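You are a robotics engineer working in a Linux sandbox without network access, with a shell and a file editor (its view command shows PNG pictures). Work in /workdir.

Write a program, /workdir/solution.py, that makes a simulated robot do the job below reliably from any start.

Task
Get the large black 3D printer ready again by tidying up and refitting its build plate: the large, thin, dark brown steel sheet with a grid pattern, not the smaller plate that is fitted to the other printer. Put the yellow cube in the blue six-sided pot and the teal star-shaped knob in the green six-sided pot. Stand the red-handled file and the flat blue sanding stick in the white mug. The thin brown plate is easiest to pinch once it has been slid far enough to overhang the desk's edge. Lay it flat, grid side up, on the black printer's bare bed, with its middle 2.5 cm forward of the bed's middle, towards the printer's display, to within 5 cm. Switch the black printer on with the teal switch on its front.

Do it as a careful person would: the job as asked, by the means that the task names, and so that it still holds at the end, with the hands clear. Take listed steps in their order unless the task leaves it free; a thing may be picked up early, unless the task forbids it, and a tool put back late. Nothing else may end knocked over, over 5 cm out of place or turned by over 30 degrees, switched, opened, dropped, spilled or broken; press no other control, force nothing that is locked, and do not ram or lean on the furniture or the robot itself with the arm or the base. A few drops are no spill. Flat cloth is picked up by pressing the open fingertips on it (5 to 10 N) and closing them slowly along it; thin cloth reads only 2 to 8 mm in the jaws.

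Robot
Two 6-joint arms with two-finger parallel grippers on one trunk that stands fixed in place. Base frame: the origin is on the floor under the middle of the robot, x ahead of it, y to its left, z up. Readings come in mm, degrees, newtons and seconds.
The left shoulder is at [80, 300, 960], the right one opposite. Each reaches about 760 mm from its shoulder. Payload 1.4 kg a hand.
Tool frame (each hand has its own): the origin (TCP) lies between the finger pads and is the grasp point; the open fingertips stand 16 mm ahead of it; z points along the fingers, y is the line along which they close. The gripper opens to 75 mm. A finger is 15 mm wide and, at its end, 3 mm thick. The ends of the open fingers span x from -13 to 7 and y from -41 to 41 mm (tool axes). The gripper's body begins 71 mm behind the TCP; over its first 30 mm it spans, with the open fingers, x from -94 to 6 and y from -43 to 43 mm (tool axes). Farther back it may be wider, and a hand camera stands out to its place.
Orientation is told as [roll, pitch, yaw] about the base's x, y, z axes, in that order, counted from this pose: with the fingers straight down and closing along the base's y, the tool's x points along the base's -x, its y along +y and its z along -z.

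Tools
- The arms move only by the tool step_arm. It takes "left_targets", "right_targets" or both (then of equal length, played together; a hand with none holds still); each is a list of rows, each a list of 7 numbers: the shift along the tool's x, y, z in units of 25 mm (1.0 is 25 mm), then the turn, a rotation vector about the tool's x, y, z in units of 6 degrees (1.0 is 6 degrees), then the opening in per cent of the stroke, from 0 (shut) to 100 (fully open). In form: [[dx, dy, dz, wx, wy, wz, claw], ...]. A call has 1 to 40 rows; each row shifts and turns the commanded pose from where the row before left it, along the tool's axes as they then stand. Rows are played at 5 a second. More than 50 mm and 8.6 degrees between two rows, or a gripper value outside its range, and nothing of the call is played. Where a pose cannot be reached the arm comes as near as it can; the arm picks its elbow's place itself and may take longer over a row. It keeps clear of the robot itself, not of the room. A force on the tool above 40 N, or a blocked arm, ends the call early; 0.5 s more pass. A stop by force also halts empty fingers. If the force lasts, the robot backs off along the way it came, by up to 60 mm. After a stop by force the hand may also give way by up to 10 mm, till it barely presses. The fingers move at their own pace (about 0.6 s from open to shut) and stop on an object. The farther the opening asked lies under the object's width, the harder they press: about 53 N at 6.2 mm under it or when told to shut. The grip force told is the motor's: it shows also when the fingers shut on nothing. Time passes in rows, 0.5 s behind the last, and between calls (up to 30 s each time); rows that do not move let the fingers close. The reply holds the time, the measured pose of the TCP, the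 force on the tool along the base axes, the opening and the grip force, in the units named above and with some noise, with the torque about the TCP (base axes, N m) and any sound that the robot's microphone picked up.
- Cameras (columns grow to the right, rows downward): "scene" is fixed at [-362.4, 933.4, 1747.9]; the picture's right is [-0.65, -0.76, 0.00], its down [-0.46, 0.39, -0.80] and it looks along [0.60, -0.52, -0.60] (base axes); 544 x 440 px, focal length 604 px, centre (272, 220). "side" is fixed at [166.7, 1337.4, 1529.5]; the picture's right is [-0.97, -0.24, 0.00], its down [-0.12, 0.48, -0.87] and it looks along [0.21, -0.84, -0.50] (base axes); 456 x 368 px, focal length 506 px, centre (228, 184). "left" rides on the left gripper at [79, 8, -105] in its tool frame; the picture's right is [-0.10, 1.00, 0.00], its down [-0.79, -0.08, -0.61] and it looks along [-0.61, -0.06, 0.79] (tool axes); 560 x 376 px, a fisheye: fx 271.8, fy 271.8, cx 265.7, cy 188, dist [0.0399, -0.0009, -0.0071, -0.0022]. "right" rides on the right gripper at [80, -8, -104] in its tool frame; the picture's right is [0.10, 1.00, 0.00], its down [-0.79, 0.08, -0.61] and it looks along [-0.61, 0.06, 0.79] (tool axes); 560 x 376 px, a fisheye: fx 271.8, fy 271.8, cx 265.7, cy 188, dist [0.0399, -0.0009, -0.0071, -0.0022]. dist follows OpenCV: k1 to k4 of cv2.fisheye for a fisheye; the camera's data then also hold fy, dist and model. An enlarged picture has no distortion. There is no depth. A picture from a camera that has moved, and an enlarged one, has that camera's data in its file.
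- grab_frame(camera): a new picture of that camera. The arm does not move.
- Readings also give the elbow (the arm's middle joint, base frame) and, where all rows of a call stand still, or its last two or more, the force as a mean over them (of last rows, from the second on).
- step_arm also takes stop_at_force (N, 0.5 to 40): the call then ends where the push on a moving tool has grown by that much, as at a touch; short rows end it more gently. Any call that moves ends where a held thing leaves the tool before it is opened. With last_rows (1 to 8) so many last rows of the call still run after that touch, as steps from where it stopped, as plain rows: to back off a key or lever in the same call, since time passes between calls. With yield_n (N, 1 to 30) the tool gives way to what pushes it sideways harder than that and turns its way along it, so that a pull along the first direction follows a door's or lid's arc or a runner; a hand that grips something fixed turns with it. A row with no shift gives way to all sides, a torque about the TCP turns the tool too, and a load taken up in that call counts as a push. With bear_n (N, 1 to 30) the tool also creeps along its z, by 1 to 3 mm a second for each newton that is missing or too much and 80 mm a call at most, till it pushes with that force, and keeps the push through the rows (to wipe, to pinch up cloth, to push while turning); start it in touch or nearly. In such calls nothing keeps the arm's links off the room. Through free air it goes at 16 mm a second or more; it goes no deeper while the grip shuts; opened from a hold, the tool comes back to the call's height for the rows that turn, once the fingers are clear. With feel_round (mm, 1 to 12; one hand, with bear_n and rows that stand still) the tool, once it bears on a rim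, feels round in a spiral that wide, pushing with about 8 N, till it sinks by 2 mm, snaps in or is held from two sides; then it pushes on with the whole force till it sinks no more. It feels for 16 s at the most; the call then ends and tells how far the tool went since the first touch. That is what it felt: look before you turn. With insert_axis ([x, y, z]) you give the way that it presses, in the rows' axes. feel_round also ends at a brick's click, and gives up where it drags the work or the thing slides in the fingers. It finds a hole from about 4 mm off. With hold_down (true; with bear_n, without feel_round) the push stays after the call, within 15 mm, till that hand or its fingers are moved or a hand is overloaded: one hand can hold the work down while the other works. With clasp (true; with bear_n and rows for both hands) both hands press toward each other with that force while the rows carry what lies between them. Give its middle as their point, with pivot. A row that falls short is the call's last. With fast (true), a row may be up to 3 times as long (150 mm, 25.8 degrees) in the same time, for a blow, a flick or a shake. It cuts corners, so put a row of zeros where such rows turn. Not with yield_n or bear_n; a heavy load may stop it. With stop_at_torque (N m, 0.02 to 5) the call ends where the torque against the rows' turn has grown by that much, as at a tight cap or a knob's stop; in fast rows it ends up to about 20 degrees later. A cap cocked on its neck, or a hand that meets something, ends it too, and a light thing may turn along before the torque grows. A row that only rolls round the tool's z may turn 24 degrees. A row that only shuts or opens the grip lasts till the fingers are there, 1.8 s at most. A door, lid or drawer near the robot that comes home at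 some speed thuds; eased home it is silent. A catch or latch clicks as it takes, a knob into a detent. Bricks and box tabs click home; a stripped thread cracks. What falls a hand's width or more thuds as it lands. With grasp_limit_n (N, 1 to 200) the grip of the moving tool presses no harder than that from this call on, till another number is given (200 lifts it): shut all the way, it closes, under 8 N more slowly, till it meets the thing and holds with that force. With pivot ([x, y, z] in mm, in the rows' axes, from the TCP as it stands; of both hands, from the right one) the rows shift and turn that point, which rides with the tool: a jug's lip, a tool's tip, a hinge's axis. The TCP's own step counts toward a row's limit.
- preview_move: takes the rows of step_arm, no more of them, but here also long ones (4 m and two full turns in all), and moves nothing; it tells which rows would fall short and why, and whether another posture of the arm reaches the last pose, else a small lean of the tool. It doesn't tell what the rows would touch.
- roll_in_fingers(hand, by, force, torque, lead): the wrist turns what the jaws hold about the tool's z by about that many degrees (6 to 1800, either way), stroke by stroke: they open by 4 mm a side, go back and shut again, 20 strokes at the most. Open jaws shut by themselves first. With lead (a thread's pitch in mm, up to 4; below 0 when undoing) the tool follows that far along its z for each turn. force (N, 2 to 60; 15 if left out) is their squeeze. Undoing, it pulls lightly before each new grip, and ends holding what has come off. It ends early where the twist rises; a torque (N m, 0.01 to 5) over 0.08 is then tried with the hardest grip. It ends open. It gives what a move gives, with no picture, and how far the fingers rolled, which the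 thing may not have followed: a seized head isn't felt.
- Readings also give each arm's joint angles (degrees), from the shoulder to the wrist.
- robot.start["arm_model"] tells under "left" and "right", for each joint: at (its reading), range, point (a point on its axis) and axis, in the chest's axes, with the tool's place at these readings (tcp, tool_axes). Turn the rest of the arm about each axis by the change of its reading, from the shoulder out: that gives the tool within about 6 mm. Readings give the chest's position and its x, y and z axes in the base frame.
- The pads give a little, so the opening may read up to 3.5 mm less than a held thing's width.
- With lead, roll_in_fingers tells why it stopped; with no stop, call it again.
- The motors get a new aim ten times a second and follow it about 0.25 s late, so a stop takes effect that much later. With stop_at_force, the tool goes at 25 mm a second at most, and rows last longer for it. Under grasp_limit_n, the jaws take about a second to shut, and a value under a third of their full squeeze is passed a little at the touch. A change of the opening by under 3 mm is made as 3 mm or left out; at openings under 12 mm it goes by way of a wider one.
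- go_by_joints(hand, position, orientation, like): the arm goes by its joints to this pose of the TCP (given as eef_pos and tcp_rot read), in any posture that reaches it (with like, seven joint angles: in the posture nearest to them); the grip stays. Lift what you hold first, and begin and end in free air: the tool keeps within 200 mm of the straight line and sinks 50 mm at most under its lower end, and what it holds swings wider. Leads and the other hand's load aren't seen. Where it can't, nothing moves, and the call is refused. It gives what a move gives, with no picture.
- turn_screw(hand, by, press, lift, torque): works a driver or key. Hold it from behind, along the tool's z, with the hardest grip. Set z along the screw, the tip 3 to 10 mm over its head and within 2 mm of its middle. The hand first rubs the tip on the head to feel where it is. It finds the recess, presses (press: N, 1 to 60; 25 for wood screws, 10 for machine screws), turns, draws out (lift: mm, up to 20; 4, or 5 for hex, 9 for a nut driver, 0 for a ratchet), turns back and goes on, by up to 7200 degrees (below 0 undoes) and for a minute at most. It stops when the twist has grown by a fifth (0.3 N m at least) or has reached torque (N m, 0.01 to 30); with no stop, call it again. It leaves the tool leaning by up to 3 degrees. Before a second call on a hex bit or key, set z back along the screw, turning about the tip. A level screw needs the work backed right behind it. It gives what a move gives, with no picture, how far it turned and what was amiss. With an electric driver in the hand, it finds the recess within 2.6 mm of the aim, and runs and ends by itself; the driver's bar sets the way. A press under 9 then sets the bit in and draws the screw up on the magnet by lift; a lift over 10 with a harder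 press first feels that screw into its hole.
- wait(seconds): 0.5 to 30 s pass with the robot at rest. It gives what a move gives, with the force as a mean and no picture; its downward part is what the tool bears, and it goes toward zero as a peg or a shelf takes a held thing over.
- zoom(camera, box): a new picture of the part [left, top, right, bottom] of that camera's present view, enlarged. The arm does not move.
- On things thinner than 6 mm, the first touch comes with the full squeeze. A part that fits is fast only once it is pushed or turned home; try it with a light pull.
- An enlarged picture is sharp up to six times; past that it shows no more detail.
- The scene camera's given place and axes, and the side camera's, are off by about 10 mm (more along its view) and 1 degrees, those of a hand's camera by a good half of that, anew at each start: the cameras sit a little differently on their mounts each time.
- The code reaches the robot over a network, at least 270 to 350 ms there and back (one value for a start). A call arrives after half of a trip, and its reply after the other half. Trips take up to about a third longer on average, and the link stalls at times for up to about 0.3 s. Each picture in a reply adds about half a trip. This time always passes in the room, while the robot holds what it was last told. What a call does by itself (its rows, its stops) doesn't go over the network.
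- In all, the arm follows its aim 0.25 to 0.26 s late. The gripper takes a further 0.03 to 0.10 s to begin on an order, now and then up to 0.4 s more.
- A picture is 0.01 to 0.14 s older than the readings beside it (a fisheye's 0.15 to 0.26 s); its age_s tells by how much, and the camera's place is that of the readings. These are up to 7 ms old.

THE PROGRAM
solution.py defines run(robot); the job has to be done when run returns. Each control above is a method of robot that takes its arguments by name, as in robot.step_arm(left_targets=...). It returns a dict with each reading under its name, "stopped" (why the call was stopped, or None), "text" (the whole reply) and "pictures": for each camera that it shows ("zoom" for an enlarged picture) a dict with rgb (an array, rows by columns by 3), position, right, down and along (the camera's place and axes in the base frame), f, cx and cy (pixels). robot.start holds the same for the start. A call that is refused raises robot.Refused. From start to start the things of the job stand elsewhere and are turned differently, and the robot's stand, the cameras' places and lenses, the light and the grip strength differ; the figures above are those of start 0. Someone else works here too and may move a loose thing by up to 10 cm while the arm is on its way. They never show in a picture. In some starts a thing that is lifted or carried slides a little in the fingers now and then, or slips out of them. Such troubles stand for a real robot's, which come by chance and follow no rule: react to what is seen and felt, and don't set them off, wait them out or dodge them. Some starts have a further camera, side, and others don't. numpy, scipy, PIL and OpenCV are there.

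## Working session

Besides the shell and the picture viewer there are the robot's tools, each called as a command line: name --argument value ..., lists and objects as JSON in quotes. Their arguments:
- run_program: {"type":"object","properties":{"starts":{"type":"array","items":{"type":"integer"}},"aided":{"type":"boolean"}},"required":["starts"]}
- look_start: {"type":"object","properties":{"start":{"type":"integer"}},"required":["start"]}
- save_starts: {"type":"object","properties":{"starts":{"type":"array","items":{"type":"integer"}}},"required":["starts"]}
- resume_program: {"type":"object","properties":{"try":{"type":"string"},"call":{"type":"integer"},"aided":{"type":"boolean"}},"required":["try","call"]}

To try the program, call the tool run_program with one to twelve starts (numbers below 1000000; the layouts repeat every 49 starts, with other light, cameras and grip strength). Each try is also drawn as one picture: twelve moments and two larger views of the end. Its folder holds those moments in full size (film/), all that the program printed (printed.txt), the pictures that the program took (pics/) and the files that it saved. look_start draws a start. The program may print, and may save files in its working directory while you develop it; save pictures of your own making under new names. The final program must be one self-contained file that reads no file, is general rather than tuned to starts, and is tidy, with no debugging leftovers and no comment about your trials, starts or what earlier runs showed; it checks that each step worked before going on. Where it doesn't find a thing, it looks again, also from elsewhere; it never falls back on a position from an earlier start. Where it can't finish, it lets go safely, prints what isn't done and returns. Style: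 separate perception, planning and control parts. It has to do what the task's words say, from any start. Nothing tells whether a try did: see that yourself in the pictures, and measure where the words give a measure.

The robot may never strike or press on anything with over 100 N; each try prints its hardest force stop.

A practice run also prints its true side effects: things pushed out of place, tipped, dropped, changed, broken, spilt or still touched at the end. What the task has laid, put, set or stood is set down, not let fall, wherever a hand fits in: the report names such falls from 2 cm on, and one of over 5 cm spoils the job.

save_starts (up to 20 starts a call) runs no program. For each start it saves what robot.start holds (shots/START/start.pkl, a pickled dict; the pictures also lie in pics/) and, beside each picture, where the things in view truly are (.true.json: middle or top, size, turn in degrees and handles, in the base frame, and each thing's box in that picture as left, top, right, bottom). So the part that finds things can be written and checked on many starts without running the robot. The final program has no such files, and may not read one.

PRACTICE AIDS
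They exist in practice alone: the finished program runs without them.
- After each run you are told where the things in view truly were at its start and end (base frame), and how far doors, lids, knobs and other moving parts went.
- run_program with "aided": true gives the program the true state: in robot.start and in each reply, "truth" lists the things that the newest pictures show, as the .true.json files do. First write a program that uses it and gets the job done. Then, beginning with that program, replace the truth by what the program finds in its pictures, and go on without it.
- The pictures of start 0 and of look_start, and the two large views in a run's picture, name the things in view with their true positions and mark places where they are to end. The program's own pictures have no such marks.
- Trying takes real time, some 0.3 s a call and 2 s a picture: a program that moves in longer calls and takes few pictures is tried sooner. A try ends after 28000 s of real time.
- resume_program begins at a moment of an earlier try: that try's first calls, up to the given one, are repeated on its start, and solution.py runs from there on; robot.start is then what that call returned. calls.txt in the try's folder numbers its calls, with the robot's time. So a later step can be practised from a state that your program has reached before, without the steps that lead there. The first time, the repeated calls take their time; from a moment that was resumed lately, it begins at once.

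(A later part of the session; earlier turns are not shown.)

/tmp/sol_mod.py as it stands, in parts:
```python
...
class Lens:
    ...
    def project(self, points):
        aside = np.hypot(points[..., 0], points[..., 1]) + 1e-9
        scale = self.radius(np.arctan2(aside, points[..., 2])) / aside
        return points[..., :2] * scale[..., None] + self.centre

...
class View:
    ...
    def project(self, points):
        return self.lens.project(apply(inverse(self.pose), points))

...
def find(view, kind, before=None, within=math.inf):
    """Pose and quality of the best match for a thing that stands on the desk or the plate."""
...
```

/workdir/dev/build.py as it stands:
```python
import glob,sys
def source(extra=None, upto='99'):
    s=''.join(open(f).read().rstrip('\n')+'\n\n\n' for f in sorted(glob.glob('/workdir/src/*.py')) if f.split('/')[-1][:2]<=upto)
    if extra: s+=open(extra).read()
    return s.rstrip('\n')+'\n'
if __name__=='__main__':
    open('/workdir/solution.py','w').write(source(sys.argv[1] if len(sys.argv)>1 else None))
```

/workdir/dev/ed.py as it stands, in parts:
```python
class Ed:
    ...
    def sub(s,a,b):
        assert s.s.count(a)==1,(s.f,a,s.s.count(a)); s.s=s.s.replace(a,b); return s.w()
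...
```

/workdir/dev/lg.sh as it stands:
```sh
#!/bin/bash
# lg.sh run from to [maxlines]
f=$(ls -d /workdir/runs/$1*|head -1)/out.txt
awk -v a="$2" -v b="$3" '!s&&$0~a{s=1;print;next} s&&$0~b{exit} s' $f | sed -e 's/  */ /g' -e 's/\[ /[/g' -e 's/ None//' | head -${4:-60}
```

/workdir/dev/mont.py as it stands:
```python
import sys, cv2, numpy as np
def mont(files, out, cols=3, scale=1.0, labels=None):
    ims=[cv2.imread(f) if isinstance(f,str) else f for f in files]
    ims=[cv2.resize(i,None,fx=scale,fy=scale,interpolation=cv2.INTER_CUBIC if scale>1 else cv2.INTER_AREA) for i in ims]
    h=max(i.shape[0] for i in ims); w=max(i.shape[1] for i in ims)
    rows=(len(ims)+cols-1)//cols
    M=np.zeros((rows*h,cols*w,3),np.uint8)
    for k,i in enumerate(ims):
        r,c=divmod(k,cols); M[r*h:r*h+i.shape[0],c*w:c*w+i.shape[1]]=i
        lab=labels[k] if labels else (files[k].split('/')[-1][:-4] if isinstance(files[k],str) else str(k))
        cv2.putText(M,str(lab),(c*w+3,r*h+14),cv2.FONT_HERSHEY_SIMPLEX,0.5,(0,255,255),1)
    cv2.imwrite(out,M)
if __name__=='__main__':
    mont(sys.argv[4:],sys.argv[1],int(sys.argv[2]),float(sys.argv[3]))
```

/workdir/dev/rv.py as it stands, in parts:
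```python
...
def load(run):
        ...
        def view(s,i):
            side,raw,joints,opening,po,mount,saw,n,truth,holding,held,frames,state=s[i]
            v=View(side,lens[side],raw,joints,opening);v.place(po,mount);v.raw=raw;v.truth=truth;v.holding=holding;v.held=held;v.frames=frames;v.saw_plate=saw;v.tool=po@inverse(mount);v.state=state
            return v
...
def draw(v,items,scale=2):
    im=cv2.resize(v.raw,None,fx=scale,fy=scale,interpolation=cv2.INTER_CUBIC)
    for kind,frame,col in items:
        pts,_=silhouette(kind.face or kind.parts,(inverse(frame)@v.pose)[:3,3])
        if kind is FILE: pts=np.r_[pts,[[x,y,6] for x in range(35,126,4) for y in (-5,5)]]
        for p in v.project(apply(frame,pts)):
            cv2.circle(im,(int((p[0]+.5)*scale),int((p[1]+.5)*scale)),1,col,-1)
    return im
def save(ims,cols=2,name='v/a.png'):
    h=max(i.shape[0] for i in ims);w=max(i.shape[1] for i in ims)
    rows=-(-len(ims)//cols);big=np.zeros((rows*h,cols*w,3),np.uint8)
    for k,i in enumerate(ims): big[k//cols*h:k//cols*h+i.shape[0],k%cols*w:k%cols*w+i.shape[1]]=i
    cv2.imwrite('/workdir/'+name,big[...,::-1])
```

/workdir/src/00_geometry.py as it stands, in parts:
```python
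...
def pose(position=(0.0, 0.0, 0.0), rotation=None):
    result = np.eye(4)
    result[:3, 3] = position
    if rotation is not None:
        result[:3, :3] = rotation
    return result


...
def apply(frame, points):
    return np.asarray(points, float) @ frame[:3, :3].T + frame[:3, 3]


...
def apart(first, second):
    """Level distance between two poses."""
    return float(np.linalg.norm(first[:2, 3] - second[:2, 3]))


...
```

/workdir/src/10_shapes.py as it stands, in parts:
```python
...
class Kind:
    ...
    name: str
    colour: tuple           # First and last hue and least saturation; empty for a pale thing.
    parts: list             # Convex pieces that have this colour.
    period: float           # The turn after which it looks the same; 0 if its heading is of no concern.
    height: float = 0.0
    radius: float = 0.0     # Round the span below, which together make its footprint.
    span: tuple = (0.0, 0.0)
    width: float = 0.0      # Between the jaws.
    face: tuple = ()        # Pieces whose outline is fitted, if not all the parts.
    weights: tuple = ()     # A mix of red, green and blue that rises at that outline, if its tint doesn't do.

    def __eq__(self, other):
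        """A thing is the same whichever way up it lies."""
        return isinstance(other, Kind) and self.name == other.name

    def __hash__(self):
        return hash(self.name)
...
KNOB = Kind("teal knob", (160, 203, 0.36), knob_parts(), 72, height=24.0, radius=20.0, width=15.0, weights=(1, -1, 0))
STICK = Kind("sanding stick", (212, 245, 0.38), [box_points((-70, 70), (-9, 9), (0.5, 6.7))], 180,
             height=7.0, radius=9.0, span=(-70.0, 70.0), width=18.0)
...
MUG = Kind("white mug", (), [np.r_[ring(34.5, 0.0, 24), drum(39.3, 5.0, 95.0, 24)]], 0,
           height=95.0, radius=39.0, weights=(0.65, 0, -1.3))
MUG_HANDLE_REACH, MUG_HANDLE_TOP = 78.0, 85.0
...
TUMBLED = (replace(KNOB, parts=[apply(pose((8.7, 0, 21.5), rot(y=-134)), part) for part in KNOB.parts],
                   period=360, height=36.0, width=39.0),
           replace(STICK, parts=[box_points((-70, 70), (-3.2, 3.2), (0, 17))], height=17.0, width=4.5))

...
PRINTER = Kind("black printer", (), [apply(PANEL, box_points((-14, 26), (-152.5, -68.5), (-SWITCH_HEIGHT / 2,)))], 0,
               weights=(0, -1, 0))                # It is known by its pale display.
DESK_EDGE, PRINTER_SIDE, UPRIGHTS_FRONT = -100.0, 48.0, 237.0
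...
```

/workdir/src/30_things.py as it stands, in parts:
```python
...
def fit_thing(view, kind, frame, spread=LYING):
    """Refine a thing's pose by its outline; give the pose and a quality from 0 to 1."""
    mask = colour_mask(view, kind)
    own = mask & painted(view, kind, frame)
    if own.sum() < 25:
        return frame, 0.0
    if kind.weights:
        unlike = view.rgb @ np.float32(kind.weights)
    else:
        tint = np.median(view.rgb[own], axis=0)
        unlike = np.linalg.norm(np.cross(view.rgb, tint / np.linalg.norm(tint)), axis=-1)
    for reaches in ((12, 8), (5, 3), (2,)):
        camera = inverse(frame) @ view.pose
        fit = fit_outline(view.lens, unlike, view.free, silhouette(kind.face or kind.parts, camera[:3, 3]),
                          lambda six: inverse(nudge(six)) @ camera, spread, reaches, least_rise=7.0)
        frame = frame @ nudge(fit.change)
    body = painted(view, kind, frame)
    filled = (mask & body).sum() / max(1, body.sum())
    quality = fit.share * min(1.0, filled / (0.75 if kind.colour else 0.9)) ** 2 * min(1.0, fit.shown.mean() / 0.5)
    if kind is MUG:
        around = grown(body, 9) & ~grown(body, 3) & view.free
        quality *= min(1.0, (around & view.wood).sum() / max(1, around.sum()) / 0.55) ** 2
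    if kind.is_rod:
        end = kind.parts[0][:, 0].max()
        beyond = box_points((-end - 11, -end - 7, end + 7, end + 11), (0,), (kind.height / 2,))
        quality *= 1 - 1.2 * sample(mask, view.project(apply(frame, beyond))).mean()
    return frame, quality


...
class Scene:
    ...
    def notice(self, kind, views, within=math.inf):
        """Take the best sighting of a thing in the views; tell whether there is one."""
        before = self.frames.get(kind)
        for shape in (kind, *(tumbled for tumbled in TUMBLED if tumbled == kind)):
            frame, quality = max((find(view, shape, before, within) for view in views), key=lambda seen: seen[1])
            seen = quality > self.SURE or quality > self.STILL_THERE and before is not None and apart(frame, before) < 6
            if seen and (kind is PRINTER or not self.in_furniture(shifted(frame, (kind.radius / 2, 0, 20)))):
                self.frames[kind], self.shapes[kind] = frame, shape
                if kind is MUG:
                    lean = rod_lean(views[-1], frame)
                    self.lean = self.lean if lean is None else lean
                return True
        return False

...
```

```bash
cd /workdir/dev; python3 build.py; cat off.py; cat > t10.py <<'EOF'
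from rv import *
import sys
for run,kind,T,rng,name in (('021_start210',KNOB,TUMBLED[0],range(16,39),'printed star knob'),('021_start213',STICK,TUMBLED[1],range(30,60),'sanding stick')):
    R=load(run);ims=[]
    for i in rng:
        if i>=len(R): break
        v=R.view(i)
        if v.side!='left': continue
        t=v.truth[name]
        f,q=find(v,T);f0,q0=find(v,kind)
        d=np.linalg.norm(v.pose[:3,3]-t['centre'])
        print(run,i,'dist %.0f'%d,'tilt',t['tilt'],t['centre'],'var %.2f'%q,None if f is None else apply(f,T.middle).round(),'base %.2f'%q0)
        if f is not None and q>0.2 and len(ims)<8:
            im=draw(v,[(T,f,(255,255,0))],4);c=(v.project(apply(f,T.middle))*4).astype(int);h=200 if kind is KNOB else 300
            im=cv2.copyMakeBorder(im,h,h,h,h,cv2.BORDER_CONSTANT);ims.append(cv2.resize(im[c[1]:c[1]+2*h,c[0]:c[0]+2*h],(400,400)))
    save(ims,4,'v/%s.png'%('a' if kind is KNOB else 'b'))
EOF
python3 t10.py
```

```text
import sys,pickle,types; sys.path.insert(0,'/workdir/dev')
from build import source
open('/tmp/sol_mod.py','w').write(source()); sys.path.insert(0,'/tmp')
from sol_mod import *
from mont import mont
np.set_printoptions(precision=2,suppress=True,linewidth=200)
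def rpose(r,h):
    a=r[h+'_tcp_rot']; return pose(r[h+'_eef_pos'],rot(z=a[2])@rot(y=a[1])@rot(x=a[0])@FINGERS_DOWN)
def cpose(p):
    U,_,V=np.linalg.svd(np.array([p['right'],p['down'],p['along']]).T); return pose(p['position'],U@V)
def setup(st):
    kin={h:Kinematics((60,y,960)) for h,y in (('left',300),('right',-300))}
    mounts={h:inverse(rpose(st,h))@cpose(st['pictures'][h]) for h in kin}
    lens={h:Lens(st['pictures'][h]) for h in kin}
    return kin,Calibration(kin,mounts),lens
021_start210 16 dist 274 tilt 134 [546.0, 463.0, 754.0] var 0.48 [545. 462. 756.] base 0.17
021_start210 17 dist 253 tilt 134 [546.0, 463.0, 754.0] var 0.41 [546. 461. 756.] base 0.18
021_start210 18 dist 367 tilt 134 [546.0, 463.0, 754.0] var 0.47 [546. 460. 756.] base 0.13
021_start210 19 dist 315 tilt 134 [546.0, 463.0, 754.0] var 0.55 [545. 462. 756.] base 0.24
021_start210 20 dist 449 tilt 134 [546.0, 463.0, 754.0] var 0.47 [546. 460. 756.] base 0.11
021_start210 21 dist 316 tilt 134 [546.0, 463.0, 754.0] var 0.55 [547. 460. 756.] base 0.21
021_start210 22 dist 500 tilt 134 [546.0, 463.0, 754.0] var 0.58 [547. 460. 756.] base 0.30
021_start210 23 dist 399 tilt 134 [546.0, 463.0, 754.0] var 0.27 [ 445. -227.  756.] base 0.00Traceback (most recent call last):
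  File "/workdir/dev/t10.py", line 15, in <module>
    im=cv2.copyMakeBorder(im,h,h,h,h,cv2.BORDER_CONSTANT);ims.append(cv2.resize(im[c[1]:c[1]+2*h,c[0]:c[0]+2*h],(400,400)))
                                                                     ~~~~~~~~~~^^^^^^^^^^^^^^^^^^^^^^^^^^^^^^^^^^^^^^^^^^^
cv2.error: OpenCV(4.12.0) /io/opencv/modules/imgproc/src/resize.cpp:4208: error: (-215:Assertion failed) !ssize.empty() in function 'resize'
```

```bash
cd /workdir/dev; sed -i 's/if f is not None and q>0.2 and len(ims)<8:/if f is not None and q>0.2 and len(ims)<8 and np.linalg.norm(apply(f,T.middle)-t["centre"])<30:/' t10.py; python3 t10.py
```

```text
021_start210 16 dist 274 tilt 134 [546.0, 463.0, 754.0] var 0.48 [545. 462. 756.] base 0.17
021_start210 17 dist 253 tilt 134 [546.0, 463.0, 754.0] var 0.41 [546. 461. 756.] base 0.18
021_start210 18 dist 367 tilt 134 [546.0, 463.0, 754.0] var 0.47 [546. 460. 756.] base 0.13
021_start210 19 dist 315 tilt 134 [546.0, 463.0, 754.0] var 0.55 [545. 462. 756.] base 0.24
021_start210 20 dist 449 tilt 134 [546.0, 463.0, 754.0] var 0.47 [546. 460. 756.] base 0.11
021_start210 21 dist 316 tilt 134 [546.0, 463.0, 754.0] var 0.55 [547. 460. 756.] base 0.21
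021_start210 22 dist 500 tilt 134 [546.0, 463.0, 754.0] var 0.58 [547. 460. 756.] base 0.30
021_start210 23 dist 399 tilt 134 [546.0, 463.0, 754.0] var 0.27 [ 445. -227.  756.] base 0.00
021_start210 24 dist 404 tilt 134 [546.0, 463.0, 754.0] var 0.47 [545. 461. 756.] base 0.20
021_start210 25 dist 271 tilt 134 [546.0, 463.0, 754.0] var 0.16 [ 529. 1024.  756.] base 0.24
021_start210 26 dist 273 tilt 134 [546.0, 463.0, 754.0] var 0.50 [545. 462. 756.] base 0.17
021_start210 27 dist 251 tilt 134 [546.0, 463.0, 754.0] var 0.40 [546. 461. 756.] base 0.18
021_start210 28 dist 367 tilt 134 [546.0, 463.0, 754.0] var 0.52 [546. 460. 756.] base 0.14
021_start210 29 dist 315 tilt 134 [546.0, 463.0, 754.0] var 0.54 [546. 462. 756.] base 0.22
021_start210 30 dist 448 tilt 134 [546.0, 463.0, 754.0] var 0.48 [546. 460. 756.] base 0.11
021_start210 31 dist 315 tilt 134 [546.0, 463.0, 754.0] var 0.53 [547. 460. 756.] base 0.25
021_start210 32 dist 500 tilt 134 [546.0, 463.0, 754.0] var 0.46 [549. 461. 756.] base 0.25
021_start210 33 dist 401 tilt 134 [546.0, 463.0, 754.0] var 0.41 [ 442. -225.  756.] base 0.00
021_start210 34 dist 405 tilt 134 [546.0, 463.0, 754.0] var 0.43 [545. 461. 756.] base 0.21
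021_start210 35 dist 272 tilt 134 [546.0, 463.0, 754.0] var 0.22 [ 534. 1021.  756.] base 0.25
021_start210 36 dist 290 tilt 134 [546.0, 463.0, 754.0] var 0.00 None base 0.00
021_start210 37 dist 341 tilt 134 [546.0, 463.0, 754.0] var 0.65 [547. 460. 756.] base 0.14
021_start210 38 dist 280 tilt 134 [546.0, 463.0, 754.0] var 0.00 None base 0.00
021_start213 30 dist 379 tilt 90 [511.0, 609.0, 749.0] var 0.33 [517. 609. 749.] base 0.00
021_start213 31 dist 322 tilt 90 [511.0, 609.0, 749.0] var 0.34 [515. 607. 749.] base 0.14
021_start213 32 dist 494 tilt 90 [511.0, 609.0, 749.0] var 0.00 None base 0.05
021_start213 33 dist 399 tilt 90 [511.0, 609.0, 749.0] var 0.00 None base 0.00
021_start213 34 dist 588 tilt 90 [511.0, 609.0, 749.0] var 0.00 None base 0.00
021_start213 35 dist 511 tilt 90 [511.0, 609.0, 749.0] var 0.00 None base 0.00
021_start213 36 dist 420 tilt 90 [511.0, 609.0, 749.0] var 0.24 [517. 608. 749.] base 0.07
021_start213 37 dist 306 tilt 90 [511.0, 609.0, 749.0] var 0.48 [514. 604. 749.] base 0.08Traceback (most recent call last):
  File "/workdir/dev/t10.py", line 15, in <module>
    im=cv2.copyMakeBorder(im,h,h,h,h,cv2.BORDER_CONSTANT);ims.append(cv2.resize(im[c[1]:c[1]+2*h,c[0]:c[0]+2*h],(400,400)))
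                                                                     ~~~~~~~~~~^^^^^^^^^^^^^^^^^^^^^^^^^^^^^^^^^^^^^^^^^^^
cv2.error: OpenCV(4.12.0) /io/opencv/modules/imgproc/src/resize.cpp:4208: error: (-215:Assertion failed) !ssize.empty() in function 'resize'
```

```bash
cd /workdir/dev; sed -i 's/im=cv2.copyMakeBorder(im,h,h,h,h,cv2.BORDER_CONSTANT);/im=cv2.copyMakeBorder(im,h,h,h,h,cv2.BORDER_CONSTANT);c=np.clip(c,0,(2200,1500));/' t10.py; python3 t10.py | tail -22
```

```text
021_start210 37 dist 341 tilt 134 [546.0, 463.0, 754.0] var 0.65 [547. 460. 756.] base 0.14
021_start210 38 dist 280 tilt 134 [546.0, 463.0, 754.0] var 0.00 None base 0.00
021_start213 30 dist 379 tilt 90 [511.0, 609.0, 749.0] var 0.33 [517. 609. 749.] base 0.00
021_start213 31 dist 322 tilt 90 [511.0, 609.0, 749.0] var 0.34 [515. 607. 749.] base 0.14
021_start213 32 dist 494 tilt 90 [511.0, 609.0, 749.0] var 0.00 None base 0.05
021_start213 33 dist 399 tilt 90 [511.0, 609.0, 749.0] var 0.00 None base 0.00
021_start213 34 dist 588 tilt 90 [511.0, 609.0, 749.0] var 0.00 None base 0.00
021_start213 35 dist 511 tilt 90 [511.0, 609.0, 749.0] var 0.00 None base 0.00
021_start213 36 dist 420 tilt 90 [511.0, 609.0, 749.0] var 0.24 [517. 608. 749.] base 0.07
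021_start213 37 dist 306 tilt 90 [511.0, 609.0, 749.0] var 0.48 [514. 604. 749.] base 0.08
021_start213 38 dist 309 tilt 90 [511.0, 609.0, 749.0] var 0.62 [513. 606. 750.] base 0.00
021_start213 39 dist 264 tilt 90 [511.0, 609.0, 749.0] var 0.64 [516. 609. 749.] base 0.04
021_start213 40 dist 381 tilt 90 [511.0, 609.0, 749.0] var 0.34 [517. 609. 749.] base 0.00
021_start213 41 dist 322 tilt 90 [511.0, 609.0, 749.0] var 0.34 [516. 607. 749.] base 0.15
021_start213 42 dist 492 tilt 90 [511.0, 609.0, 749.0] var 0.00 None base 0.05
021_start213 43 dist 399 tilt 90 [511.0, 609.0, 749.0] var 0.00 None base 0.00
021_start213 44 dist 587 tilt 90 [511.0, 609.0, 749.0] var 0.00 None base 0.00
021_start213 45 dist 511 tilt 90 [511.0, 609.0, 749.0] var 0.00 None base 0.00
021_start213 46 dist 417 tilt 90 [511.0, 609.0, 749.0] var 0.30 [517. 608. 749.] base 0.07
021_start213 47 dist 305 tilt 90 [511.0, 609.0, 749.0] var 0.48 [514. 604. 749.] base 0.00
021_start213 48 dist 533 tilt 90 [511.0, 609.0, 749.0] var 0.10 [375. 492. 750.] base 0.15
021_start213 49 dist 400 tilt 90 [511.0, 609.0, 749.0] var 0.00 None base 0.00
```

View /workdir/v/a.png

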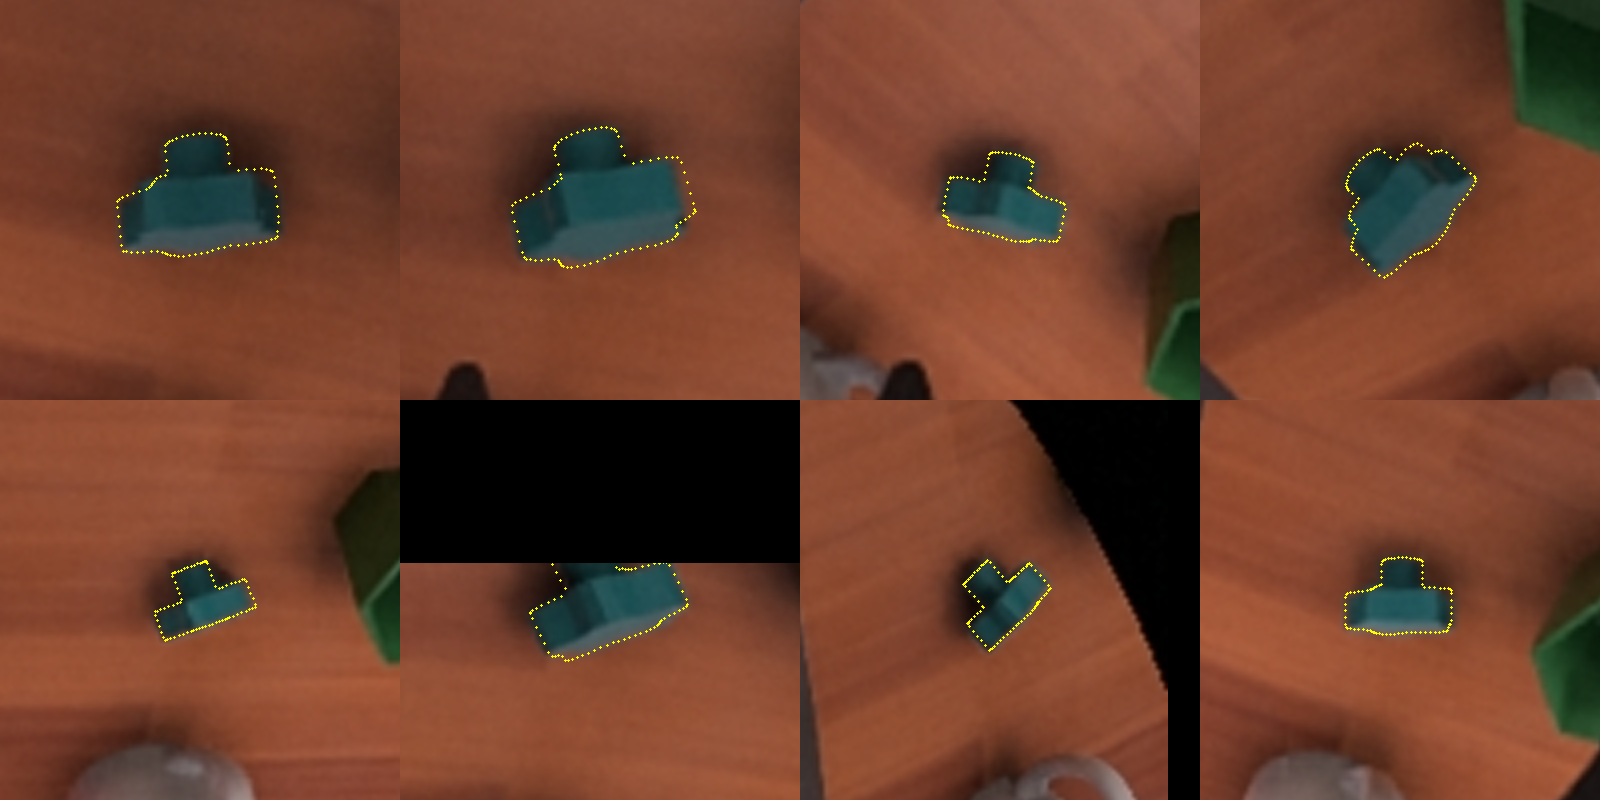

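View /workdir/v/b.png

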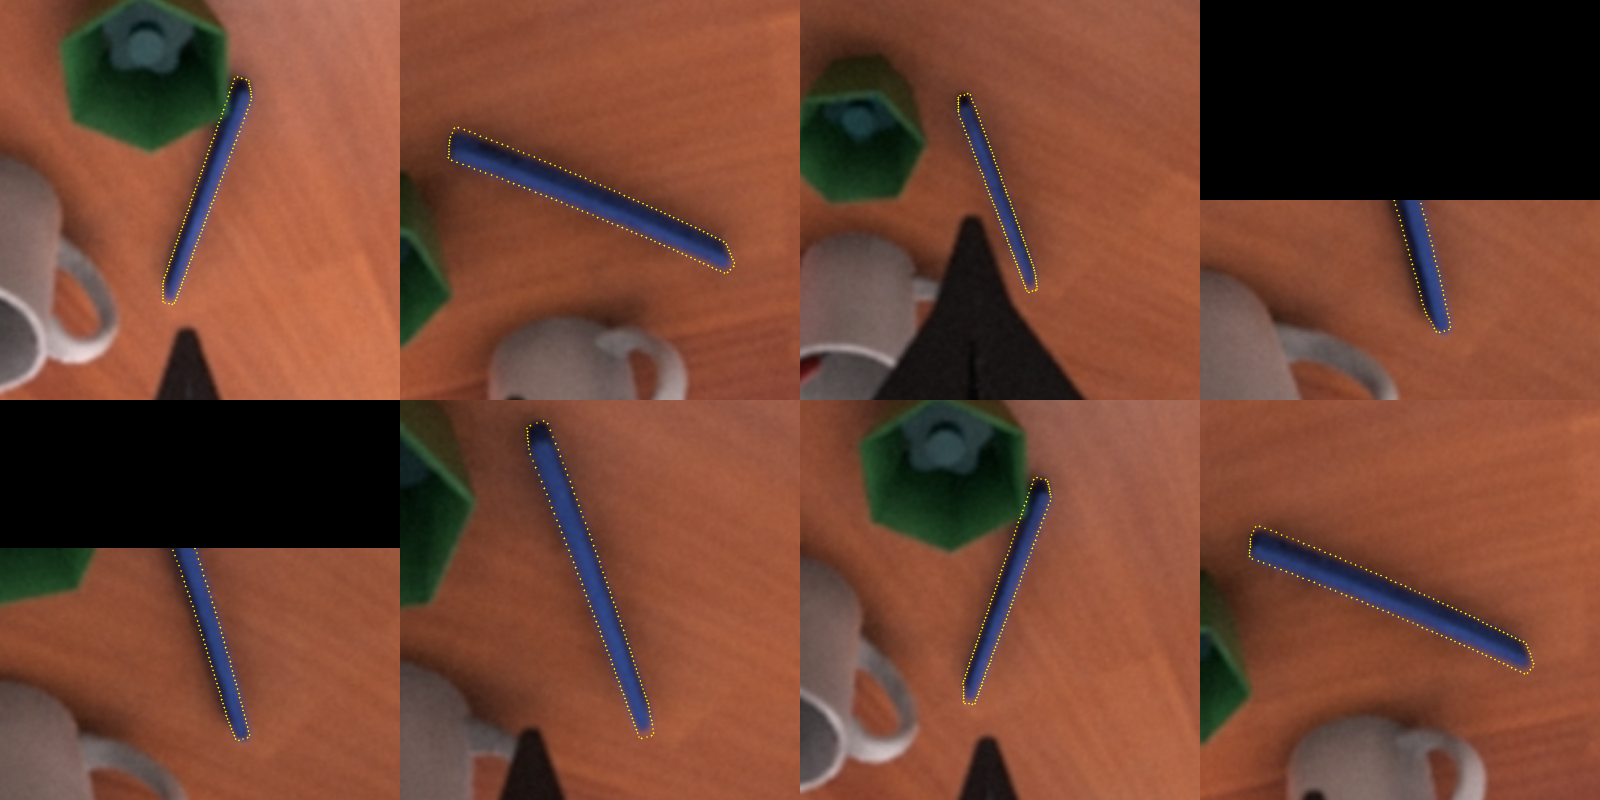

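```bash
cd /workdir/dev; cat ed.py; python3 - <<'EOF'
from ed import Ed
e=Ed('src/10_shapes.py')
e.sub("""    face: tuple = ()        # Pieces whose""","""    fill: float = 0.75      # The least share of its picture that has its colour.
    face: tuple = ()        # Pieces whose""")
e.sub("""height=95.0, radius=39.0, weights=(0.65, 0, -1.3))""","""height=95.0, radius=39.0, fill=0.9, weights=(0.65, 0, -1.3))""")
e.sub("""period=360, height=36.0, width=39.0),""","""period=360, height=36.0, width=39.0, fill=0.58),""")
e.sub("""height=17.0, width=4.5))""","""height=17.0, width=4.5, fill=0.5))""")
e.sub("""               weights=(0, -1, 0))                # It is known""","""               fill=0.9, weights=(0, -1, 0))      # It is known""")
e=Ed('src/30_things.py')
e.sub("filled / (0.75 if kind.colour else 0.9)","filled / kind.fill")
EOF
python3 t10.py | cut -d' ' -f2- 
```

```text
class Ed:
    def __init__(s,f): s.f='/workdir/'+f;s.s=open(s.f).read()
    def sub(s,a,b):
        assert s.s.count(a)==1,(s.f,a,s.s.count(a)); s.s=s.s.replace(a,b); return s.w()
    def cut(s,a,b,new):
        i=s.s.index(a);j=s.s.index(b,i);s.s=s.s[:i]+new+s.s[j:]; return s.w()
    def w(s): open(s.f,'w').write(s.s); return s
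16 dist 274 tilt 134 [546.0, 463.0, 754.0] var 0.74 [545. 462. 756.] base 0.17
17 dist 253 tilt 134 [546.0, 463.0, 754.0] var 0.61 [546. 461. 756.] base 0.18
18 dist 367 tilt 134 [546.0, 463.0, 754.0] var 0.78 [546. 460. 756.] base 0.13
19 dist 315 tilt 134 [546.0, 463.0, 754.0] var 0.75 [545. 462. 756.] base 0.24
20 dist 449 tilt 134 [546.0, 463.0, 754.0] var 0.78 [546. 460. 756.] base 0.11
21 dist 316 tilt 134 [546.0, 463.0, 754.0] var 0.70 [547. 460. 756.] base 0.21
22 dist 500 tilt 134 [546.0, 463.0, 754.0] var 0.92 [547. 460. 756.] base 0.30
23 dist 399 tilt 134 [546.0, 463.0, 754.0] var 0.45 [ 445. -227.  756.] base 0.00
24 dist 404 tilt 134 [546.0, 463.0, 754.0] var 0.79 [545. 461. 756.] base 0.20
25 dist 271 tilt 134 [546.0, 463.0, 754.0] var 0.21 [ 529. 1024.  756.] base 0.24
26 dist 273 tilt 134 [546.0, 463.0, 754.0] var 0.78 [545. 462. 756.] base 0.17
27 dist 251 tilt 134 [546.0, 463.0, 754.0] var 0.60 [546. 461. 756.] base 0.18
28 dist 367 tilt 134 [546.0, 463.0, 754.0] var 0.84 [546. 460. 756.] base 0.14
29 dist 315 tilt 134 [546.0, 463.0, 754.0] var 0.76 [546. 462. 756.] base 0.22
30 dist 448 tilt 134 [546.0, 463.0, 754.0] var 0.80 [546. 460. 756.] base 0.11
31 dist 315 tilt 134 [546.0, 463.0, 754.0] var 0.68 [547. 460. 756.] base 0.25
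32 dist 500 tilt 134 [546.0, 463.0, 754.0] var 0.66 [549. 461. 756.] base 0.25
33 dist 401 tilt 134 [546.0, 463.0, 754.0] var 0.60 [ 442. -225.  756.] base 0.00
34 dist 405 tilt 134 [546.0, 463.0, 754.0] var 0.72 [545. 461. 756.] base 0.21
35 dist 272 tilt 134 [546.0, 463.0, 754.0] var 0.26 [ 531. 1024.  756.] base 0.25
36 dist 290 tilt 134 [546.0, 463.0, 754.0] var 0.00 None base 0.00
37 dist 341 tilt 134 [546.0, 463.0, 754.0] var 0.85 [547. 460. 756.] base 0.14
38 dist 280 tilt 134 [546.0, 463.0, 754.0] var 0.00 None base 0.00
30 dist 379 tilt 90 [511.0, 609.0, 749.0] var 0.74 [517. 609. 749.] base 0.00
31 dist 322 tilt 90 [511.0, 609.0, 749.0] var 0.65 [515. 607. 749.] base 0.14
32 dist 494 tilt 90 [511.0, 609.0, 749.0] var 0.00 None base 0.05
33 dist 399 tilt 90 [511.0, 609.0, 749.0] var 0.00 None base 0.00
34 dist 588 tilt 90 [511.0, 609.0, 749.0] var 0.00 None base 0.00
35 dist 511 tilt 90 [511.0, 609.0, 749.0] var 0.00 None base 0.00
36 dist 420 tilt 90 [511.0, 609.0, 749.0] var 0.54 [517. 608. 749.] base 0.07
37 dist 306 tilt 90 [511.0, 609.0, 749.0] var 0.89 [514. 604. 749.] base 0.08
38 dist 309 tilt 90 [511.0, 609.0, 749.0] var 0.99 [513. 606. 750.] base 0.00
39 dist 264 tilt 90 [511.0, 609.0, 749.0] var 0.96 [516. 609. 749.] base 0.04
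40 dist 381 tilt 90 [511.0, 609.0, 749.0] var 0.77 [517. 609. 749.] base 0.00
41 dist 322 tilt 90 [511.0, 609.0, 749.0] var 0.65 [516. 607. 749.] base 0.15
42 dist 492 tilt 90 [511.0, 609.0, 749.0] var 0.00 None base 0.05
43 dist 399 tilt 90 [511.0, 609.0, 749.0] var 0.00 None base 0.00
44 dist 587 tilt 90 [511.0, 609.0, 749.0] var 0.00 None base 0.00
45 dist 511 tilt 90 [511.0, 609.0, 749.0] var 0.00 None base 0.00
46 dist 417 tilt 90 [511.0, 609.0, 749.0] var 0.67 [517. 608. 749.] base 0.07
47 dist 305 tilt 90 [511.0, 609.0, 749.0] var 0.92 [514. 604. 749.] base 0.00
48 dist 533 tilt 90 [511.0, 609.0, 749.0] var 0.16 [375. 492. 750.] base 0.15
49 dist 400 tilt 90 [511.0, 609.0, 749.0] var 0.00 None base 0.00
```

```bash
cd /workdir/dev; cat > t11.py <<'EOF'
from rv import *
import sys,glob
for d in sorted(sum((glob.glob('/workdir/runs/%s*'%a) for a in sys.argv[1:]),[])):
    run=d.split('/')[-1];R=load(run)
    for i in range(len(R)):
        v=R.view(i)
        if v.side!='left': continue
        for kind,T,name in ((KNOB,TUMBLED[0],'printed star knob'),(STICK,TUMBLED[1],'sanding stick')):
            t=v.truth.get(name)
            if t is None or t['tilt']>5 or v.holding==kind.name: continue
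            f0,q0=find(v,kind)
            if q0>0.52: continue
            f,q=find(v,T)
            if q>0.38: print(run,i,kind.name,'var %.2f'%q,apply(f,T.middle).round(),'true',t['centre'],'base %.2f'%q0,flush=True)
EOF
(python3 t11.py 020_start20[0-4] > /tmp/a.txt &  python3 t11.py 020_start20[5-9] > /tmp/b.txt; wait); cat /tmp/a.txt /tmp/b.txt
```

```text
020_start200 2 sanding stick var 0.45 [535. 171. 749.] true [540.0, 155.0, 745.0] base 0.45
020_start200 12 sanding stick var 0.44 [535. 151. 750.] true [540.0, 155.0, 745.0] base 0.50
020_start203 12 sanding stick var 0.40 [489. 287. 750.] true [490.0, 286.0, 745.0] base 0.49
020_start204 9 sanding stick var 0.40 [487. 262. 750.] true [490.0, 262.0, 745.0] base 0.47
020_start204 10 sanding stick var 0.42 [487. 262. 750.] true [490.0, 262.0, 745.0] base 0.46
020_start204 14 sanding stick var 0.39 [488. 264. 750.] true [490.0, 262.0, 745.0] base 0.42
020_start205 15 sanding stick var 0.50 [443. 116. 750.] true [440.0, 118.0, 745.0] base 0.49
020_start206 14 sanding stick var 0.40 [535. 317. 750.] true [540.0, 318.0, 745.0] base 0.48
020_start208 9 sanding stick var 0.43 [518.  60. 750.] true [521.0, 60.0, 745.0] base 0.44
```

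```bash
cd /workdir/dev; python3 - <<'EOF'
from ed import Ed
e=Ed('src/30_things.py')
e.sub("""            seen = quality > self.SURE or quality > self.STILL_THERE and before is not None and apart(frame, before) < 6
            if seen and (""","""            stayed = quality > self.STILL_THERE and self.shapes.get(kind) is shape and apart(frame, before) < 6
            if (stayed or quality > self.SURE) and (""")
EOF
grep -n "stayed or" ../src/30_things.py; python3 build.py inj.py
```

```text
275:            if (stayed or quality > self.SURE) and (kind is PRINTER or not self.in_furniture(shifted(frame, (kind.radius / 2, 0, 20)))):
```

run_program --starts '[210,213]' --aided true

```text
start 210: the program ran to its end; ended at 396 s after 211 calls; force stops 0; side effects: stick was dropped, not set down; picture: runs/022_start210/film.png
truly, at the start (base frame, mm): test cube middle [555.0, 303.0, 754.0], turned -90.0 degrees; printed plant pot middle [408.0, 560.0, 768.0], turned 54.0 degrees; printed star knob middle [555.0, 233.0, 753.0], turned -90.0 degrees; printed plant pot middle [513.0, 544.0, 768.0], turned 127.0 degrees; hand file middle [435.0, 248.0, 747.0], turned -90.0 degrees; mug middle [667.0, 472.0, 787.0], turned 167.0 degrees; sanding stick middle [490.0, 253.0, 745.0], turned -90.0 degrees; build plate middle [488.0, 223.0, 746.0], turned -90.0 degrees; portal printer bed compartment top [728.0, -290.0, 885.0], turned -90.0 degrees; portal printer power switch middle [455.0, -158.0, 794.0], slid to 0.0 (shut 0.0, open 14.0); portal printer print button middle [461.0, -345.0, 796.0], slid to -0.0 (shut 0.0, open 3.0); portal printer heat button middle [461.0, -385.0, 796.0], slid to -0.0 (shut 0.0, open 3.0); portal printer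 level button middle [461.0, -425.0, 796.0], slid to -0.0 (shut 0.0, open 3.0); middle desk unit top drawer middle [578.0, 232.0, 627.0], slid to 0.0 (shut 0.0, open 400.0); portal printer bed middle [740.0, -290.0, 875.0], slid to -70.0 (shut -70.0, open 90.0); filament spool middle [525.0, -668.0, 858.0], turned -172.0 degrees
truly, at the end (base frame, mm): test cube middle [409.0, 561.0, 756.0], turned -51.0 degrees; printed plant pot middle [408.0, 560.0, 768.0], turned 54.0 degrees; printed star knob middle [512.0, 533.0, 764.0], turned 30.0 degrees; printed plant pot middle [511.0, 542.0, 768.0], turned 127.0 degrees; hand file middle [673.0, 460.0, 814.0], turned 48.0 degrees; mug middle [667.0, 472.0, 787.0], turned 167.0 degrees; sanding stick middle [619.0, 462.0, 805.0], turned 26.0 degrees; build plate middle [693.0, -292.0, 892.0], turned -89.0 degrees; portal printer bed compartment top [728.0, -290.0, 885.0], turned -90.0 degrees; portal printer level button middle [461.0, -425.0, 796.0], slid to -0.0 (shut 0.0, open 3.0); filament spool middle [525.0, -668.0, 858.0], turned -172.0 degrees; portal printer heat button middle [461.0, -385.0, 796.0], slid to -0.0 (shut 0.0, open 3.0); spool stand front roller middle [471.0, -676.0, 762.0], turned to 0.4 degrees (shut 0.0, open 360.0); portal printer print button middle [461.0, -345.0, 796.0], slid to -0.0 (shut 0.0, open 3.0); spool stand middle [525.0, -668.0, 760.0], turned -82.0 degrees
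truly, parts that move: portal printer power switch slides from 0 (shut) to 14 (open) mm: 0 at the start, 0 to 14 on the way, 14 at the end; portal printer print button slides from 0 (shut) to 3 (open) mm: -0 at the start, -0 to -0 on the way, -0 at the end; portal printer heat button slides from 0 (shut) to 3 (open) mm: -0 at the start, -0 to -0 on the way, -0 at the end; portal printer level button slides from 0 (shut) to 3 (open) mm: -0 at the start, -0 to -0 on the way, -0 at the end; middle desk unit top drawer slides from 0 (shut) to 400 (open) mm: 0 at the start, 0 to 0 on the way, 0 at the end; portal printer bed slides from -70 (shut) to 90 (open) mm: -70 at the start, -70 to -70 on the way, -70 at the end; portal printer gantry slides from 0 (shut) to 250 (open) mm: 250 at the start, 250 to 250 on the way, 250 at the end; portal printer print head slides from -135 (shut) to 135 (open) mm: 130 at the start, 130 to 130 on the way, 130 at the end
Trouble: injected slip.
Trouble: injected slip.
Trouble: injected slip.
Trouble: injected slip.
Trouble: the sanding stick is not to be seen.
All done.
time 395.0

start 213: the program ran to its end; ended at 387 s after 215 calls; force stops 0; side effects: none; picture: runs/022_start213/film.png
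truly, at the start (base frame, mm): test cube middle [505.0, 300.0, 754.0], turned -90.0 degrees; printed plant pot middle [356.0, 433.0, 768.0], turned 107.0 degrees; printed star knob middle [505.0, 230.0, 753.0], turned -90.0 degrees; printed plant pot middle [490.0, 512.0, 768.0], turned -86.0 degrees; hand file middle [385.0, 245.0, 747.0], turned -90.0 degrees; mug middle [605.0, 579.0, 787.0], turned 125.0 degrees; sanding stick middle [440.0, 250.0, 745.0], turned -90.0 degrees; build plate middle [438.0, 220.0, 746.0], turned -90.0 degrees; portal printer bed compartment top [678.0, -290.0, 885.0], turned -90.0 degrees; portal printer power switch middle [405.0, -158.0, 794.0], slid to 0.0 (shut 0.0, open 14.0); portal printer print button middle [411.0, -345.0, 796.0], slid to -0.0 (shut 0.0, open 3.0); portal printer heat button middle [411.0, -385.0, 796.0], slid to -0.0 (shut 0.0, open 3.0); portal printer level button middle [411.0, -425.0, 796.0], slid to -0.0 (shut 0.0, open 3.0); portal printer bed middle [690.0, -290.0, 875.0], slid to -70.0 (shut -70.0, open 90.0); middle desk unit top drawer middle [528.0, 232.0, 627.0], slid to 0.0 (shut 0.0, open 400.0); filament spool middle [475.0, -668.0, 858.0], turned -172.0 degrees
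truly, at the end (base frame, mm): test cube middle [356.0, 431.0, 756.0], turned -65.0 degrees; printed plant pot middle [356.0, 433.0, 768.0], turned 107.0 degrees; printed star knob middle [490.0, 513.0, 756.0], turned -46.0 degrees; printed plant pot middle [490.0, 512.0, 768.0], turned -86.0 degrees; hand file middle [612.0, 550.0, 814.0], turned 91.0 degrees; mug middle [605.0, 579.0, 787.0], turned 125.0 degrees; sanding stick middle [602.0, 578.0, 817.0], turned 174.0 degrees; build plate middle [650.0, -291.0, 891.0], turned -90.0 degrees; portal printer bed compartment top [678.0, -290.0, 885.0], turned -90.0 degrees; portal printer level button middle [411.0, -425.0, 796.0], slid to -0.0 (shut 0.0, open 3.0); filament spool middle [475.0, -668.0, 858.0], turned -172.0 degrees; portal printer heat button middle [411.0, -385.0, 796.0], slid to -0.0 (shut 0.0, open 3.0); spool stand front roller middle [421.0, -676.0, 762.0], turned to 0.4 degrees (shut 0.0, open 360.0); portal printer print button middle [411.0, -345.0, 796.0], slid to -0.0 (shut 0.0, open 3.0); spool stand middle [475.0, -668.0, 760.0], turned -82.0 degrees; portal printer print head middle [599.0, -420.0, 1198.0], slid to 130.0 (shut -135.0, open 135.0)
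truly, parts that move: portal printer power switch slides from 0 (shut) to 14 (open) mm: 0 at the start, 0 to 14 on the way, 14 at the end; portal printer print button slides from 0 (shut) to 3 (open) mm: -0 at the start, -0 to -0 on the way, -0 at the end; portal printer heat button slides from 0 (shut) to 3 (open) mm: -0 at the start, -0 to -0 on the way, -0 at the end; portal printer level button slides from 0 (shut) to 3 (open) mm: -0 at the start, -0 to -0 on the way, -0 at the end; portal printer bed slides from -70 (shut) to 90 (open) mm: -70 at the start, -70 to -70 on the way, -70 at the end; middle desk unit top drawer slides from 0 (shut) to 400 (open) mm: 0 at the start, 0 to 0 on the way, 0 at the end; portal printer gantry slides from 0 (shut) to 250 (open) mm: 250 at the start, 250 to 250 on the way, 250 at the end; portal printer print head slides from -135 (shut) to 135 (open) mm: 130 at the start, 130 to 130 on the way, 130 at the end
Trouble: injected slip.
Trouble: injected slip.
Trouble: injected slip.
Trouble: injected slip.
Trouble: the sanding stick cannot be stood up as it is held.
All done.
time 386.4
```

```bash
cd /workdir; dev/lg.sh 022_start210 "INJECT drop teal" "pick file" 60 | cut -c1-170; echo ....; dev/lg.sh 022_start210 "INJECT drop sand" "hand_over" 60 | cut -c1-170
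```

```text
 117.8 #61 INJECT drop teal knob [530.5 448. 869.4]
 119.1 #62 TEXT heard: thud
 120.3 #63 ! injected slip
 120.3 #63 let_go left
 121.6 #64 grip (15.0,) l [530 449 871] F [0 0 -2] w 15.0
 121.6 #64 locate green pot
 123.6 #65 tr l [476 505 901] F [-1 -2 -2] w 0.0 q [26 41 66 57 1 -1]
 123.6 #66 look 15 plate True [496.3 219.3 -0.2]
 123.6 #66 find green pot 0.91 [510.1 540.7 739.9] 38
 123.6 #66 inside False
 123.6 #66 find teal knob 0.59 [518.8 401.4 741. ] 9
 123.6 #66 locate teal knob
 126.7 #67 tr l [496 383 886] F [-4 1 0] w 0.0 q [11 46 62 65 0 0]
 126.7 #68 look 16 plate True [496.4 219.3 -0.3]
 126.7 #68 find teal knob 0.61 [518.5 406.1 741. ] 7
 126.7 #68 pick teal knob
 129.4 #69 tr l [497 401 824] F [9 2 -2] w 37.0 q [13 38 89 33 0 1]
 129.4 #70 look 17 plate True [496.4 219.3 -0.3]
 129.4 #70 find teal knob 0.40 [521.8 405.7 741. ] 0
 131.3 #71 tr l [501 401 825] F [-5 -1 0] w 37.0 q [13 39 89 32 0 1]
 131.3 #72 look 18 plate True [496.4 219.3 -0.3]
 131.3 #72 find teal knob 0.53 [522.2 405.1 741. ] -2
 134.7 #73 TRUTH printed star knob [522.0, 412.0, 754.0] 1.0 134 [726.0, 782.0]
 136.9 #75 TRUTH printed star knob [516.0, 408.0, 754.0] 5.0 134 [732.0, 776.0]
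 138.2 #76 TRUTH printed star knob [516.0, 405.0, 754.0] 5.0 134 [732.0, 776.0]
 138.2 #76 settle 3 [2.8 3. 3.1] [-1.4 -1.8 -2.2]
 138.2 #76 st l [516 402 770] F [-4 1 -1] w 37.0 err [-1.4 -1.8 -2.2] 0.4
 139.4 #77 TRUTH printed star knob [520.0, 403.0, 760.0] 13.0 89 [738.0, 782.0]
 139.4 #77 grip (0,) l [524 407 778] F [-2 0 6] w 11.1
 141.5 #78 st l [496 401 822] F [9 2 -2] w 11.1 | d [-2.7 -5.1 5.4] foot 781.0 err [-3.2 -0.1 -1.5] 0.6
 141.5 #78 put_in_pot teal knob
 144.0 #79 tr l [511 543 857] F [-3 -2 0] w 11.1 | d [0.9 -7.6 7. ] foot 817.0 q [28 48 66 43 0 1]
 144.0 #80 look 19 plate False [496.4 219.3 -0.3]
 144.0 #80 find green pot 0.67 [509.9 542.2 739.9] 37
 147.6 #81 TRUTH printed plant pot16 [511.0, 542.0, 768.0] 127.0 0 [740.0, 796.0]
 147.6 #81 st l [511 543 791] F [4 2 0] w 10.9 | d [-0. -7.3 6.5] foot 751.0 err [-0.7 0.1 0.1] 0.4
 148.9 #82 TRUTH printed star knob [512.0, 533.0, 764.0] 30.0 90 [742.0, 785.0]
 148.9 #82 grip (20.0,) l [510 543 790] F [-1 -1 2] w 19.9
 151.2 #83 st l [511 540 856] F [-5 -3 -3] w 19.9 err [-0.8 -2.7 -1.1] 0.6
 151.2 #83 locate green pot
 153.0 #84 tr l [478 511 903] F [7 4 1] w 0.0 q [27 41 65 57 1 -1]
 153.0 #85 look 20 plate True [496.4 219.3 -0.3]
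 153.0 #85 find green pot 0.77 [509.1 538.3 739.9] 37
 153.0 #85 inside True
....
 240.0 #131 INJECT drop sanding stick [577.7 453.1 1048.7]
 242.1 #132 TEXT heard: thud
 243.4 #133 ! injected slip
 243.4 #133 let_go left
 244.7 #134 grip (15.0,) l [577 454 1048] F [0 0 1] w 15.0
 244.7 #134 locate white mug
 247.6 #135 tr l [574 424 948] F [-9 -2 -2] w 0.0 q [14 50 42 62 0 0]
 247.6 #136 look 29 plate False [496.8 219.3 -0.2]
 247.6 #136 find white mug 0.40 [680.8 463.4 740. ] 6
 247.6 #136 lean 224
 247.6 #136 inside False
 247.6 #136 find sanding stick 0.55 [657.1 478.1 741. ] -163
 247.6 #136 locate sanding stick
 252.0 #137 TRUTH sanding stick [604.0, 465.0, 810.0] 16.0 82 [740.0, 880.0]
 252.0 #137 tr l [574 443 852] F [-3 -1 1] w 0.0 q [16 43 79 23 1 0]
 252.0 #138 TRUTH sanding stick [619.0, 462.0, 805.0] 26.0 75 [740.0, 870.0]
 252.0 #138 look 30 plate False [496.8 219.3 -0.2]
 254.9 #139 tr l [554 385 945] F [2 2 1] w 0.0 q [8 44 52 62 12 -25]
 254.9 #140 look 31 plate False [496.8 219.3 -0.2]
 258.5 #141 tr l [545 492 923] F [0 0 1] w 0.0 q [24 51 44 64 -15 35]
 258.5 #142 look 32 plate True [496.8 219.4 -0.2]
 262.3 #143 tr l [352 310 986] F [4 2 2] w 0.0 q [3 8 94 71 0 -1]
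 262.3 #144 look 33 plate True [496.7 219.4 -0.2]
 265.6 #145 tr l [535 308 947] F [-12 0 -2] w 0.0 q [1 34 69 52 1 -1]
 265.6 #146 look 34 plate True [496.9 219.4 -0.2]
 269.3 #147 tr l [358 126 986] F [4 -1 0] w 0.0 q [-29 20 79 74 -1 0]
 269.3 #148 look 35 plate True [496.9 219.4 -0.2]
 272.5 #149 tr l [539 129 946] F [-12 4 -4] w 0.0 q [-19 43 54 58 0 -1]
 272.5 #150 look 36 plate True [496.9 219.4 -0.2]
 276.9 #151 tr l [374 494 987] F [5 2 2] w 0.0 q [32 26 71 76 1 -2]
 276.9 #152 look 37 plate True [497. 219.4 -0.2]
 276.9 #152 find sanding stick 0.30 [654.3 454.9 741. ] -171
 280.2 #153 tr l [550 486 946] F [-9 -3 -2] w 0.0 q [21 49 43 63 0 0]
 280.2 #154 look 38 plate False [497. 219.4 -0.2]
 280.2 #154 ! the sanding stick is not to be seen
 280.2 #154 let_go left
 283.0 #155 grip (15.0,) l [550 487 947] F [-1 0 0] w 15.0
 283.0 #155 locate white mug
 284.9 #156 tr l [572 421 946] F [8 2 2] w 0.0 q [14 49 45 61 0 -1]
 284.9 #157 look 39 plate False [497. 219.4 -0.2]
 284.9 #157 find white mug 0.43 [682.5 463.4 740.1] 6
 284.9 #157 lean 224
 284.9 #157 inside True
```

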